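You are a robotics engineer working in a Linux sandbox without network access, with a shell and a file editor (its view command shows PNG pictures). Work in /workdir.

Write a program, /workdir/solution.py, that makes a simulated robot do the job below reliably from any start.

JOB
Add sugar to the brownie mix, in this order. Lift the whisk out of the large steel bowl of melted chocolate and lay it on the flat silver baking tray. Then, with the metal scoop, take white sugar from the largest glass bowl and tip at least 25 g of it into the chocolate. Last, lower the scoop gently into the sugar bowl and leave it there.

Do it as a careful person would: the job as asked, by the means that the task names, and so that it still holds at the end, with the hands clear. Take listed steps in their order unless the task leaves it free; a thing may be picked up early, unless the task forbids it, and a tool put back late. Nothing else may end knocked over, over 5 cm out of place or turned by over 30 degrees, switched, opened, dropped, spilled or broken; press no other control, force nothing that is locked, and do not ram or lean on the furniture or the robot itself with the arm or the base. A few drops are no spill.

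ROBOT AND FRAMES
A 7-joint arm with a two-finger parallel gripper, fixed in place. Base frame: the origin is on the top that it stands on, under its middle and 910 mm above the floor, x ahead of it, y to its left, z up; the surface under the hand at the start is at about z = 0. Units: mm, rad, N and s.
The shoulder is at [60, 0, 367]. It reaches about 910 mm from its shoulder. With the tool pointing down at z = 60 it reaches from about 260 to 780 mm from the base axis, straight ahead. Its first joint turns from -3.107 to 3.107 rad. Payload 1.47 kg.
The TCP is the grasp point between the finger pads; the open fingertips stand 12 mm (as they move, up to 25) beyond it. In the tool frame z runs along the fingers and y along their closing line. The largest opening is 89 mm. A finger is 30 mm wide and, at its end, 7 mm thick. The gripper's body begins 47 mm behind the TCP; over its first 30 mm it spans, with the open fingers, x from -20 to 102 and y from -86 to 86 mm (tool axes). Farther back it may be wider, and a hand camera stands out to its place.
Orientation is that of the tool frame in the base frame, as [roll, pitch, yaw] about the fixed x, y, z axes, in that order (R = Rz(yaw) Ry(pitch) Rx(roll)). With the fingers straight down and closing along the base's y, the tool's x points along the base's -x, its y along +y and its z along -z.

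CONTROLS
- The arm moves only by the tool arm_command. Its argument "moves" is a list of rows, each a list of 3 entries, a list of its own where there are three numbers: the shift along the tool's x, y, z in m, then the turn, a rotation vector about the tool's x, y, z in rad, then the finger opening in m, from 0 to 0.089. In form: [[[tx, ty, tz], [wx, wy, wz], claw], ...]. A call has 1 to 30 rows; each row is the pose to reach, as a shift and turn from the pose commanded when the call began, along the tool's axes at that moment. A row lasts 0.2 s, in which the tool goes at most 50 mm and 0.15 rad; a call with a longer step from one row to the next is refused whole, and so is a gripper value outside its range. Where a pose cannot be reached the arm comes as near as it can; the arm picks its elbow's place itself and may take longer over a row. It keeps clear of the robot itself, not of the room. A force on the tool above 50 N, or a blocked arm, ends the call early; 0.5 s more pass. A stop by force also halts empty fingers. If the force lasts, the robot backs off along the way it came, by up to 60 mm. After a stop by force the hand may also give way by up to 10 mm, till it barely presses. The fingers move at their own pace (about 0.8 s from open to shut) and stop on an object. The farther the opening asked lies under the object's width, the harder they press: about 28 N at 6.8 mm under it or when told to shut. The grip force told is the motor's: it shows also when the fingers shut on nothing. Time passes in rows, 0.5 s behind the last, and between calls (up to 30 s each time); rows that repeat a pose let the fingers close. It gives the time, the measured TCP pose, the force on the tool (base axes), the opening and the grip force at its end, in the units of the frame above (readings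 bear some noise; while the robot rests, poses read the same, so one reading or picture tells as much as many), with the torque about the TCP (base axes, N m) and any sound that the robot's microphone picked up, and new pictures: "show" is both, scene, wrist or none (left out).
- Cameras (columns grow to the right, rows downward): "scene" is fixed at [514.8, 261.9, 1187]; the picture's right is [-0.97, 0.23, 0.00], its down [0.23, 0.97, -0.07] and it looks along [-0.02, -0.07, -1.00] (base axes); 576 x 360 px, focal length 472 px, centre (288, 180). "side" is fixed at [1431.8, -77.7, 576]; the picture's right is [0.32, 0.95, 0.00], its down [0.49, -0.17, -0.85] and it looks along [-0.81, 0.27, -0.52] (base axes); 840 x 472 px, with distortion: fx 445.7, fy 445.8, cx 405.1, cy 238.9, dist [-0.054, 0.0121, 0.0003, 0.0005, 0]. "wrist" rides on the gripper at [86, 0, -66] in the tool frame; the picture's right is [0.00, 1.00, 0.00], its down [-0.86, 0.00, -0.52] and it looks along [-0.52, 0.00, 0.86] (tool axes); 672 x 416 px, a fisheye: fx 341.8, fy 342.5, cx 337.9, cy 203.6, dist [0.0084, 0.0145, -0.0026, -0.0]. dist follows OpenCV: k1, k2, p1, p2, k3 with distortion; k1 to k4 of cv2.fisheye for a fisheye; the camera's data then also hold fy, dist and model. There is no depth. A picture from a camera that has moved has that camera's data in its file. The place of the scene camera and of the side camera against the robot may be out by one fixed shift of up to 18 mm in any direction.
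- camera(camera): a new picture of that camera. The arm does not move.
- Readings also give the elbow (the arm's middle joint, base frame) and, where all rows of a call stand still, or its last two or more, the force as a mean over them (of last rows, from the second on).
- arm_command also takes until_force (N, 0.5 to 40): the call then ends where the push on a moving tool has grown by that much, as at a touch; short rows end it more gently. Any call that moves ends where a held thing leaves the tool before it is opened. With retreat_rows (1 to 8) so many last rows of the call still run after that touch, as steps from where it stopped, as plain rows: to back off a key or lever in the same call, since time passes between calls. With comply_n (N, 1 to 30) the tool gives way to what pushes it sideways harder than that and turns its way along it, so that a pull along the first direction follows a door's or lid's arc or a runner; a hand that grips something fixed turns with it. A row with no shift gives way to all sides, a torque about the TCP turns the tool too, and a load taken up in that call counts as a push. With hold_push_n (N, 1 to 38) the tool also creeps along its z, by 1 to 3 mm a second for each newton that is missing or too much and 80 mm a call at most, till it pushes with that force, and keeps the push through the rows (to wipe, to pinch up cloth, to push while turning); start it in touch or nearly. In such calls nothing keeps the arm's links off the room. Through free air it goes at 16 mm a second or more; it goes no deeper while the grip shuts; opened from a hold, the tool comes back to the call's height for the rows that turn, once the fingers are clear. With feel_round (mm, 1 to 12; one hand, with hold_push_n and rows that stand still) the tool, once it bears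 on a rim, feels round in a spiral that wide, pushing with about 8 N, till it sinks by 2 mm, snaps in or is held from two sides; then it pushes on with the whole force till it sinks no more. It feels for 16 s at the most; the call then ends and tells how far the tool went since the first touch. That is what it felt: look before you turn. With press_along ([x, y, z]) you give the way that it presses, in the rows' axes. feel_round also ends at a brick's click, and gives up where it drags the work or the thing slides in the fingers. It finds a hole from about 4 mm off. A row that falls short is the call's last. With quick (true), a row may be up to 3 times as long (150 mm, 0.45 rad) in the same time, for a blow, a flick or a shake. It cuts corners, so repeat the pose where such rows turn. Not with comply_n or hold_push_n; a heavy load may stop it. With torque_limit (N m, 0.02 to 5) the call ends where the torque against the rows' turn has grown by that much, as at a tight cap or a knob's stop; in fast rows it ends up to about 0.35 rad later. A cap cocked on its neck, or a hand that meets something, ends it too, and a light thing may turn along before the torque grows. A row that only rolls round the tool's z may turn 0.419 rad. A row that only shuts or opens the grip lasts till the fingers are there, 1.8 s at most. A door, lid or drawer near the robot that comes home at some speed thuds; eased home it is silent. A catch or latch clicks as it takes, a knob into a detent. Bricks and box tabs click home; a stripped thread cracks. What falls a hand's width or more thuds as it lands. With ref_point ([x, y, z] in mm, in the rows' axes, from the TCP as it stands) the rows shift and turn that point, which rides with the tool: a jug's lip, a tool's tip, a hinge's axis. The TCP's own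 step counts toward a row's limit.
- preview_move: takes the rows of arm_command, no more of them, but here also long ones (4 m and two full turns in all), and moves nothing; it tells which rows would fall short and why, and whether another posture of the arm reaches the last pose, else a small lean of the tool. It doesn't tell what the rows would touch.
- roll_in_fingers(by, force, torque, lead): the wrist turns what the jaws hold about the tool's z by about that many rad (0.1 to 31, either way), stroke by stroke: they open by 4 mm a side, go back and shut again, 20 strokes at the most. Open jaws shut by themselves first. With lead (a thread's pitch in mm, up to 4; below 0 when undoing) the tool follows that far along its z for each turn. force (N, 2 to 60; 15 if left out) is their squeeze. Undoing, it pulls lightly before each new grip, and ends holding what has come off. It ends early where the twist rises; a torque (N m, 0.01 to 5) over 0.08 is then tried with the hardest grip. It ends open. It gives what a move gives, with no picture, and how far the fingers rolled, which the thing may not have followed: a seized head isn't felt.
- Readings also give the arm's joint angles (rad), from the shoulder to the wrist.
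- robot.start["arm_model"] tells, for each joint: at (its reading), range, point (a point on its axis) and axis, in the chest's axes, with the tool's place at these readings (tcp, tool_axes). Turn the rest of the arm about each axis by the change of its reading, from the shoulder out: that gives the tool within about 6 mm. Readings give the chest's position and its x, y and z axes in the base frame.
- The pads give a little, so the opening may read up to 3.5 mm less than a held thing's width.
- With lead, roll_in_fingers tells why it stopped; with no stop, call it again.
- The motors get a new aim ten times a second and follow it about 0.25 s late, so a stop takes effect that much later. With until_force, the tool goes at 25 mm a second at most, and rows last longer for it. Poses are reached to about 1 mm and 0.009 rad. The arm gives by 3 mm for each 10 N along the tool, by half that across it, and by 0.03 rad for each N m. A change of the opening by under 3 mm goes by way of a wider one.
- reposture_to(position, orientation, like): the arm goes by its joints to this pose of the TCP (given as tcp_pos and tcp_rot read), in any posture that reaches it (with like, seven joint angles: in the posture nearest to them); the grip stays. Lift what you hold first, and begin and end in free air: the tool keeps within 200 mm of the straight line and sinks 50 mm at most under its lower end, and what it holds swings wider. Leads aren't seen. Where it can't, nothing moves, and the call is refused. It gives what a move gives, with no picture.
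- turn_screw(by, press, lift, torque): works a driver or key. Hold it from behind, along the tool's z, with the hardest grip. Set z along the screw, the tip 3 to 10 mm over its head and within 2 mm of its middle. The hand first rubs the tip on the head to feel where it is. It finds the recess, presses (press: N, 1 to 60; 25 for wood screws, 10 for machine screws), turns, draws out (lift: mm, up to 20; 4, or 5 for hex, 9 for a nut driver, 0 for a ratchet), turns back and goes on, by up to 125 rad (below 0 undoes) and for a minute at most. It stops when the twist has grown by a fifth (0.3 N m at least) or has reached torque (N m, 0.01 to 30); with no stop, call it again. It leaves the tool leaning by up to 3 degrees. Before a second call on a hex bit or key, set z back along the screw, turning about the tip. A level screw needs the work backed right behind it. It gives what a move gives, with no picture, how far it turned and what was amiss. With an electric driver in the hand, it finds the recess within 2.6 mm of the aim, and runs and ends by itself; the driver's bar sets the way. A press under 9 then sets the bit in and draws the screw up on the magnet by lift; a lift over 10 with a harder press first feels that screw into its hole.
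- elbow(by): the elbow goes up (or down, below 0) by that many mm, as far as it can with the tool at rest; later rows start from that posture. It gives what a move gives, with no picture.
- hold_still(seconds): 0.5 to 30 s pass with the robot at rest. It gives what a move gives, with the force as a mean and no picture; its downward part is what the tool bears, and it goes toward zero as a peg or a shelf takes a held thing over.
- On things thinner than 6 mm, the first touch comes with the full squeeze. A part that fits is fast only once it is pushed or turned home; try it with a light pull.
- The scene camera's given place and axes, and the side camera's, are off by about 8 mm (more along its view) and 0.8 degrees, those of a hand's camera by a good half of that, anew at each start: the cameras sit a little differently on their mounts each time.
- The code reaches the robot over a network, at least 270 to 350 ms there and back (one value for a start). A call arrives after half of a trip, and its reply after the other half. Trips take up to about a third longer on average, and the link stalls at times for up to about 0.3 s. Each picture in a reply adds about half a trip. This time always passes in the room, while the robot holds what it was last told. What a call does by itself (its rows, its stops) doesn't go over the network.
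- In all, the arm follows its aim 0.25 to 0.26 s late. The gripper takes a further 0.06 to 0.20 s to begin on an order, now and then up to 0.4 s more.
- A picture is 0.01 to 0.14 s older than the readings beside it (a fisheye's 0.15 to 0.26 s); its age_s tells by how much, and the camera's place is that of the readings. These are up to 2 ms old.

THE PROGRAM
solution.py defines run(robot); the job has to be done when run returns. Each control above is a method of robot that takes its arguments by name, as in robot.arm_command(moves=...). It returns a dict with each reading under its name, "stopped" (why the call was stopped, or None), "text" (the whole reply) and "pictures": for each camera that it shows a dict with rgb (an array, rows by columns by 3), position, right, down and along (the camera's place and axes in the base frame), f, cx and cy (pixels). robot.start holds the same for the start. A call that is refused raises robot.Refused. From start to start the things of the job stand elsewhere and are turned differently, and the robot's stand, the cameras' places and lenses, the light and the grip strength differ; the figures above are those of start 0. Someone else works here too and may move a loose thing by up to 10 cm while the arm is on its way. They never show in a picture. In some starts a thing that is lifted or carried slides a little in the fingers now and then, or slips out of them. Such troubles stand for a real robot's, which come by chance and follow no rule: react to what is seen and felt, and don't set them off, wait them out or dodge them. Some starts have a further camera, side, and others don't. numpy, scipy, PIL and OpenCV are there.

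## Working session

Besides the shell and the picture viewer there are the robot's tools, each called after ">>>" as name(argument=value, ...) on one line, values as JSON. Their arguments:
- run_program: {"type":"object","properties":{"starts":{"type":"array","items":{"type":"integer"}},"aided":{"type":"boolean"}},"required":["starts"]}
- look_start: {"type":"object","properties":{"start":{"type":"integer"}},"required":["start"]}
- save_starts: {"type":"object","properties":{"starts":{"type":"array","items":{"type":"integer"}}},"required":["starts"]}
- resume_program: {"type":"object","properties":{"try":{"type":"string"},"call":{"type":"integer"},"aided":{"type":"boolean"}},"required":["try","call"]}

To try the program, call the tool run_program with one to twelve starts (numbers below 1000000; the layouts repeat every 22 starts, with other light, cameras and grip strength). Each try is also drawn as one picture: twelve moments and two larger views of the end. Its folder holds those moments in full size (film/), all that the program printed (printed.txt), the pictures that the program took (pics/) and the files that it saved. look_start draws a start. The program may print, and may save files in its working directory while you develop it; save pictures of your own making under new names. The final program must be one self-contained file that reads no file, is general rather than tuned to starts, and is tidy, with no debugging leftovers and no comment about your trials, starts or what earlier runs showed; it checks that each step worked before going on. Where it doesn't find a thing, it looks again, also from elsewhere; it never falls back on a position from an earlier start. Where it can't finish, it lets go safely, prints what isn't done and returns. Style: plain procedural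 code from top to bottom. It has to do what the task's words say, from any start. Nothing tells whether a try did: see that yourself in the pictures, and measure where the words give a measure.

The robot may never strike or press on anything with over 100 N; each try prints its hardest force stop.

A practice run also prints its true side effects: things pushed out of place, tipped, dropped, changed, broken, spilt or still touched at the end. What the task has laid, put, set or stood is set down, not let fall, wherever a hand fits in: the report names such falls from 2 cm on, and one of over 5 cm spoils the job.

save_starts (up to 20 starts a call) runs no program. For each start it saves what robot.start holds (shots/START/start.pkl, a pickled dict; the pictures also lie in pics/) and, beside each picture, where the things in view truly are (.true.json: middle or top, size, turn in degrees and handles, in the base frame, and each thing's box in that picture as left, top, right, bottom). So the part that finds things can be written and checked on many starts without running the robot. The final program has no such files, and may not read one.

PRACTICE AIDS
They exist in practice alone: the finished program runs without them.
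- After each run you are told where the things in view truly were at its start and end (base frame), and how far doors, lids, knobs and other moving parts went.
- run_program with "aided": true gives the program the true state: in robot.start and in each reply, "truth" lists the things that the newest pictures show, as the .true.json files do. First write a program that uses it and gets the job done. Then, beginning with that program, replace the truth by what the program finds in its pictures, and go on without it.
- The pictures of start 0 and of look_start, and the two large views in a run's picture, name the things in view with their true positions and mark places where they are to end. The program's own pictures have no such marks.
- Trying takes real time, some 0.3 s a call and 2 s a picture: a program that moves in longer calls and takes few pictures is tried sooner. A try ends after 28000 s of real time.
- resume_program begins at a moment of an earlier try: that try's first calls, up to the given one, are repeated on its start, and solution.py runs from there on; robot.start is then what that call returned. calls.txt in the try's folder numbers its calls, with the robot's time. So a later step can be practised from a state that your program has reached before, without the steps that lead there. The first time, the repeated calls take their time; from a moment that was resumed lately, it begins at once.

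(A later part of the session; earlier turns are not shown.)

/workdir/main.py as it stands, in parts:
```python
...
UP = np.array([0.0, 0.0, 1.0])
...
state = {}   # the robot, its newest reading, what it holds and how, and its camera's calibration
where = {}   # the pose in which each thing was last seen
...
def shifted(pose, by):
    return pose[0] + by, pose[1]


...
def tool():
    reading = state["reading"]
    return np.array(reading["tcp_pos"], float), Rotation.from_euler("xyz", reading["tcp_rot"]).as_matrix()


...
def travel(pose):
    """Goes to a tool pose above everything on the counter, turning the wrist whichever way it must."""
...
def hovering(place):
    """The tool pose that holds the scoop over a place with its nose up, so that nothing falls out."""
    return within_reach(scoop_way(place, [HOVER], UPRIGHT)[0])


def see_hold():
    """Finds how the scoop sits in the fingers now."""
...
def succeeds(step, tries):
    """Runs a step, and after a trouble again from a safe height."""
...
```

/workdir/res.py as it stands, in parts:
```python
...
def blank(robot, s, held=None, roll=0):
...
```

View /workdir/a.png

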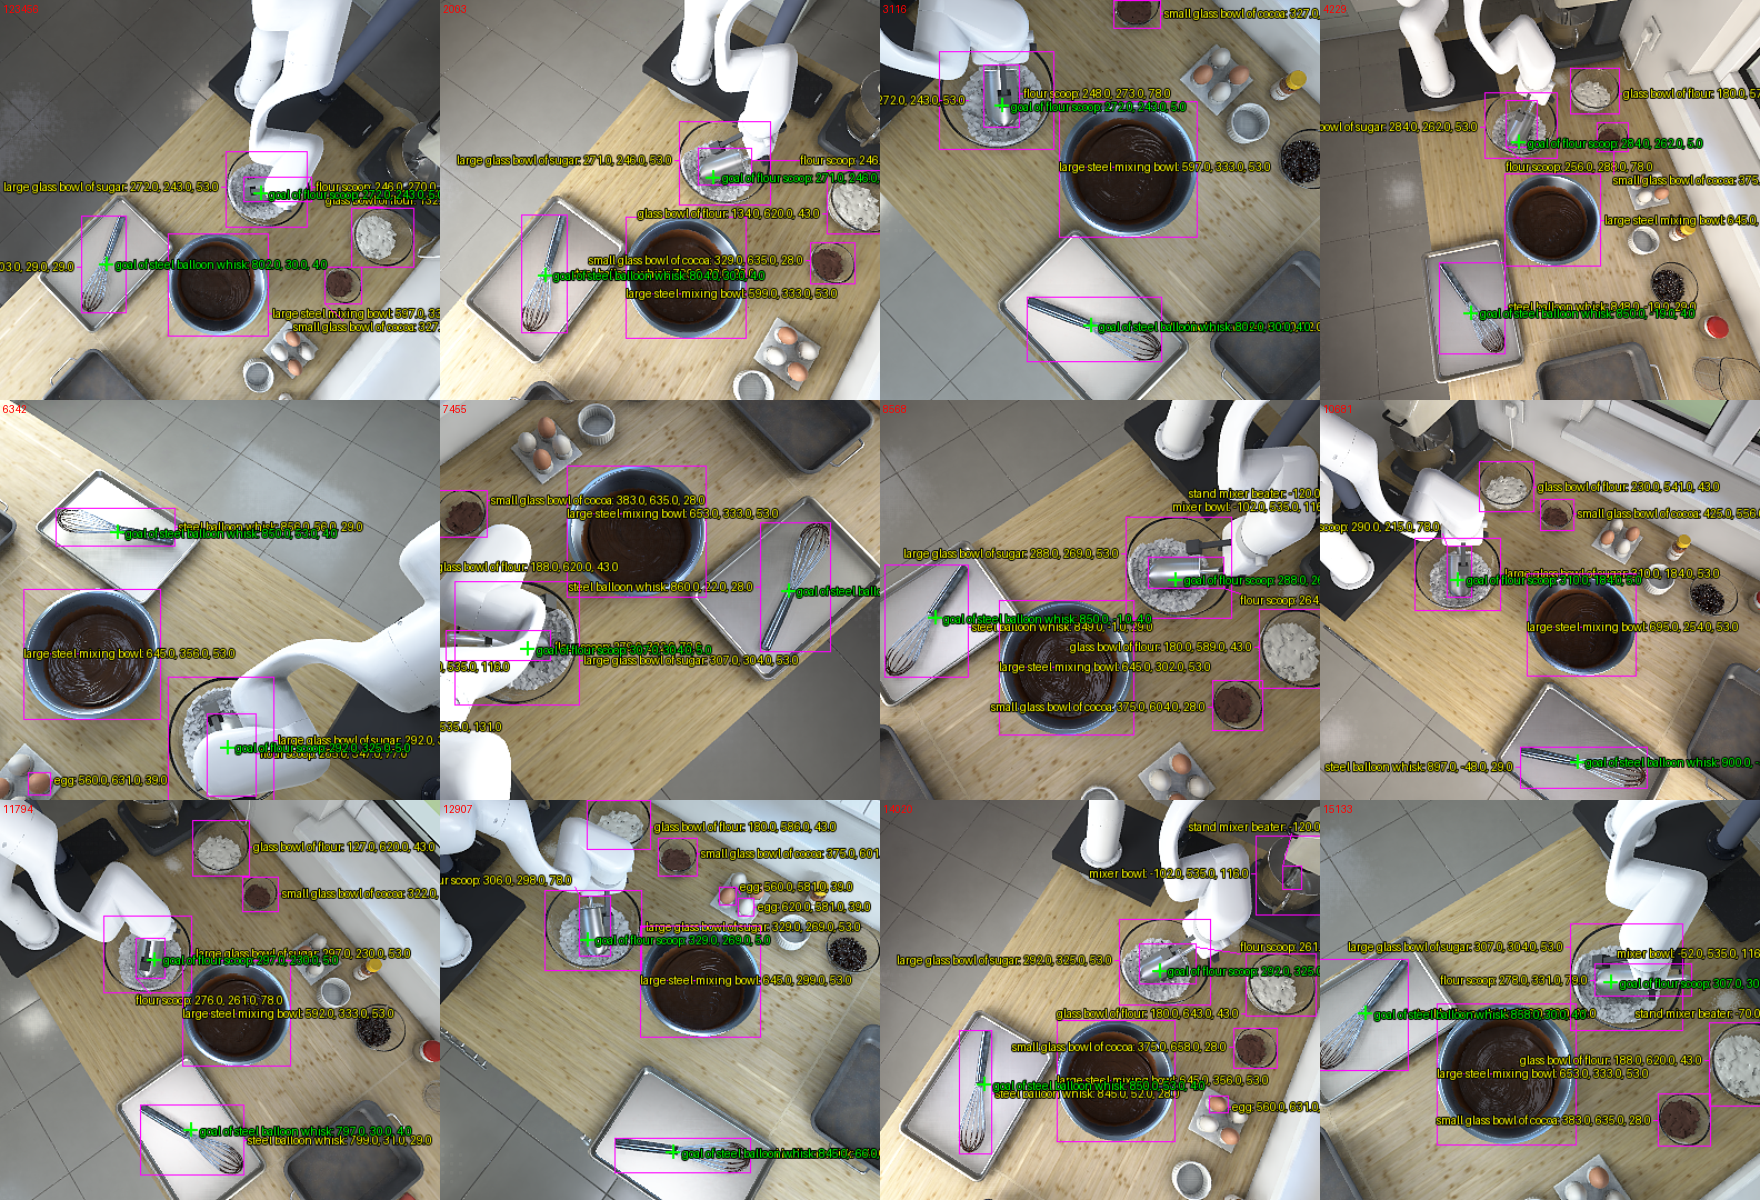

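```bash
cd /workdir; cat > x24.py <<'E'
VERBOSE = False
def run(robot):
    blank(robot, 123456, 'scoop'); state['taken at'] = shifted(tool(), -150 * UP)
    np.set_printoptions(precision=2)
    s0 = swing
    def sw(pose, joints):
        ok = s0(pose, joints); print('swing', ok, tool()[0].round(), np.array(state['reading']['joint angles'])); return ok
    globals()['swing'] = sw
    print(state['reading']['joint angles'])
    see_hold()
    print('travel', succeeds(lambda: travel(hovering(where["sugar bowl"][0])), 1))
    print('sugar', succeeds(add_sugar, 6), state['grams'])
    print('leave', succeeds(leave_scoop, 6))
E
cat main.py dbg.py res.py x24.py > solution.py
```

```text
(no output)
```

>>> resume_program(try="063_start123456", call=64)

```text
start 123456: the program ran to its end; ended at 283 s after 57 calls; force stops 0; side effects: none; picture: runs/072_start123456/film.png
truly, at the start (base frame, mm): steel balloon whisk middle [648.0, 279.0, 90.0], turned 140.0 degrees; baking sheet top [802.0, 30.0, 4.0], turned 0.0 degrees; flour scoop middle [331.0, -36.0, 21.0], turned -52.0 degrees; large glass bowl of sugar middle [272.0, 243.0, 53.0], turned -93.0 degrees; large steel mixing bowl middle [597.0, 333.0, 53.0], turned 0.0 degrees; sugar bowl top [272.0, 243.0, 5.0], turned -93.0 degrees
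truly, at the end (base frame, mm): steel balloon whisk middle [802.0, 30.0, 29.0], turned 26.0 degrees; baking sheet top [802.0, 30.0, 4.0], turned 0.0 degrees; flour scoop middle [250.0, 270.0, 78.0], turned 138.0 degrees; large glass bowl of sugar middle [272.0, 243.0, 53.0], turned -93.0 degrees; large steel mixing bowl middle [597.0, 333.0, 53.0], turned 0.0 degrees; sugar bowl top [272.0, 243.0, 5.0], turned -93.0 degrees; small glass bowl of cocoa middle [327.0, 635.0, 28.0], turned 0.0 degrees; glass bowl of flour middle [132.0, 620.0, 43.0], turned 0.0 degrees
truly, parts that move: top left bench unit drawer slides from 0 (shut) to 475 (open) mm: 0 at the start, 0 to 0 on the way, 0 at the end; second left bench unit drawer slides from 0 (shut) to 475 (open) mm: 0 at the start, 0 to 0 on the way, 0 at the end; stand mixer beater turns from 0 (shut) to 180 (open) degrees: 0 at the start, 0 to 0 on the way, 0 at the end
[1.255, 0.469, -1.761, 2.625, -2.374, -0.759, -0.225]
swing False [294. -44. 250.] [ 1.45  0.62 -2.06  2.54 -2.46 -1.04 -0.18]
swing False [482. -80. 249.] [ 0.62  0.79 -1.29  1.78 -2.29 -1.22 -0.01]
swing False [482. -80. 249.] [ 0.62  0.79 -1.29  1.78 -2.29 -1.22 -0.01]
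swing True [711. -86. 317.] [ 0.39  0.5  -0.83  1.84 -1.55 -0.4  -0.  ]
swing False [711. -86. 317.] [ 0.39  0.5  -0.83  1.84 -1.55 -0.4  -0.  ]
swing False [711. -86. 317.] [ 0.39  0.5  -0.83  1.84 -1.55 -0.4  -0.  ]
swing False [711. -86. 317.] [ 0.39  0.5  -0.83  1.84 -1.55 -0.4  -0.  ]
swing True [ 735. -134.  377.] [ 0.3   0.36 -0.63  1.86 -1.19  0.01  0.02]
swing True [521.  -0. 380.] [ 0.09 -0.06 -0.09  1.96 -0.01  1.24  0.  ]
swing True [228. 286. 250.] [ 1.18 -0.35  0.01  2.63 -0.34  0.9   2.13]
travel True
fill_scoop t=218 r=273 W119 W172 W171 hold[ 0.7  -4.53]
pour t=256 r=664 W111 hold[ 0.82 -4.04]
sugar True 60.14271151885829
swing True [225. 283. 250.] [ 1.18 -0.36  0.02  2.65 -0.34  0.91  2.14]
leave_scoop t=282 r=737 release z99 F[0.  0.4 0. ]
leave True
```

```bash
cd /workdir; cp main.py solution.py; cmp solution.py runs/071_start15133/solution.py && echo restored
```

```text
restored
```

```bash
cd /workdir; cmp solution.py runs/071_start15133/solution.py && echo "solution.py is the version run in 071"; wc -l solution.py; awk 'length>120' solution.py; grep -n "open(\|pickle\|truth\|json\|print(" solution.py; grep -n "#" solution.py | grep -v -- "-----" | cut -c1-150
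```

```text
solution.py is the version run in 071
1023 solution.py
992:            print("Trouble:", trouble)
1021:            print("Not done:", "; ".join(words for _, words in steps[number:]))
1023:    print(f"Done: about {state['grams']:.0f} g of sugar went into the chocolate.")
16:FINGERS_DOWN = np.diag([1.0, -1.0, -1.0])   # the tool's axes in those of a thing held from above
19:UPRIGHT_REACH = 430                         # here the upper arm stands upright and can untwist on the spot
23:WHISK_LEVER = 230                           # from the grip to where the wires bear
24:ENOUGH_GRAMS = 40                           # 25 g and a margin for the noise of the force sensor
27:# Ways of the scoop's tip: (mm beyond the bowl's middle, height, degrees nose down).
36:# The hand's lean away from the robot, least and most. Near the robot an outward lean keeps wrist and
37:# shoulder off their straight positions, where the elbow would wander.
41:state = {}   # the robot, its newest reading, what it holds and how, and its camera's calibration
42:where = {}   # the pose in which each thing was last seen
126:# Bowls and tray have their origin on the counter. The two tools have it in the handle, where they
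127:# are gripped, with x toward the working end. "rest" is the height and pitch of a thing that lies on
128:# the counter, "doubt" is what a search leaves open (mm and degrees, along and about its own axes),
129:# "filling" tells whether a bowl's contents are light or dark, and "sure" is the score that counts.
154:# How a tool is gripped: the opening on the way in, the hand's lean toward the working end, how far the
155:# TCP stays above its seat, the lowest the fingers may go, how far they slide forward before they shut,
156:# what a look from close by may still correct, and the seats to choose from (x, y, z, degrees of roll).
163:# For a tool whose handle is out of reach: the whisk by its neck, the scoop by a side wall.
615:        margin += 0.1   # a held tool hides much, so less will do right where the thing was last seen
866:    back_off(step=25)   # long rows pass the wrist's straight position without turning it over
```

View /workdir/runs/072_start123456/film.png

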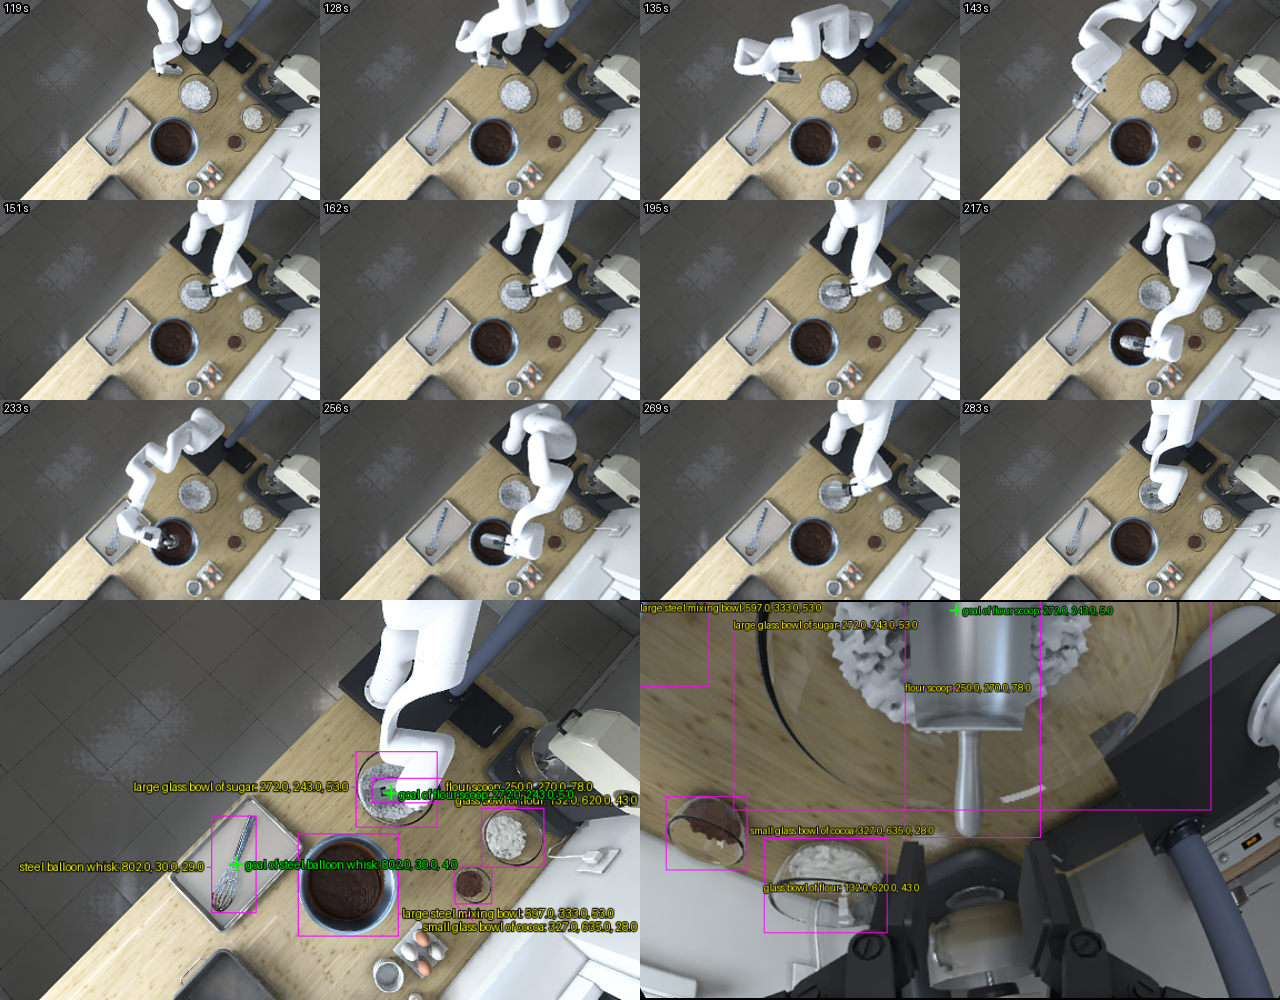

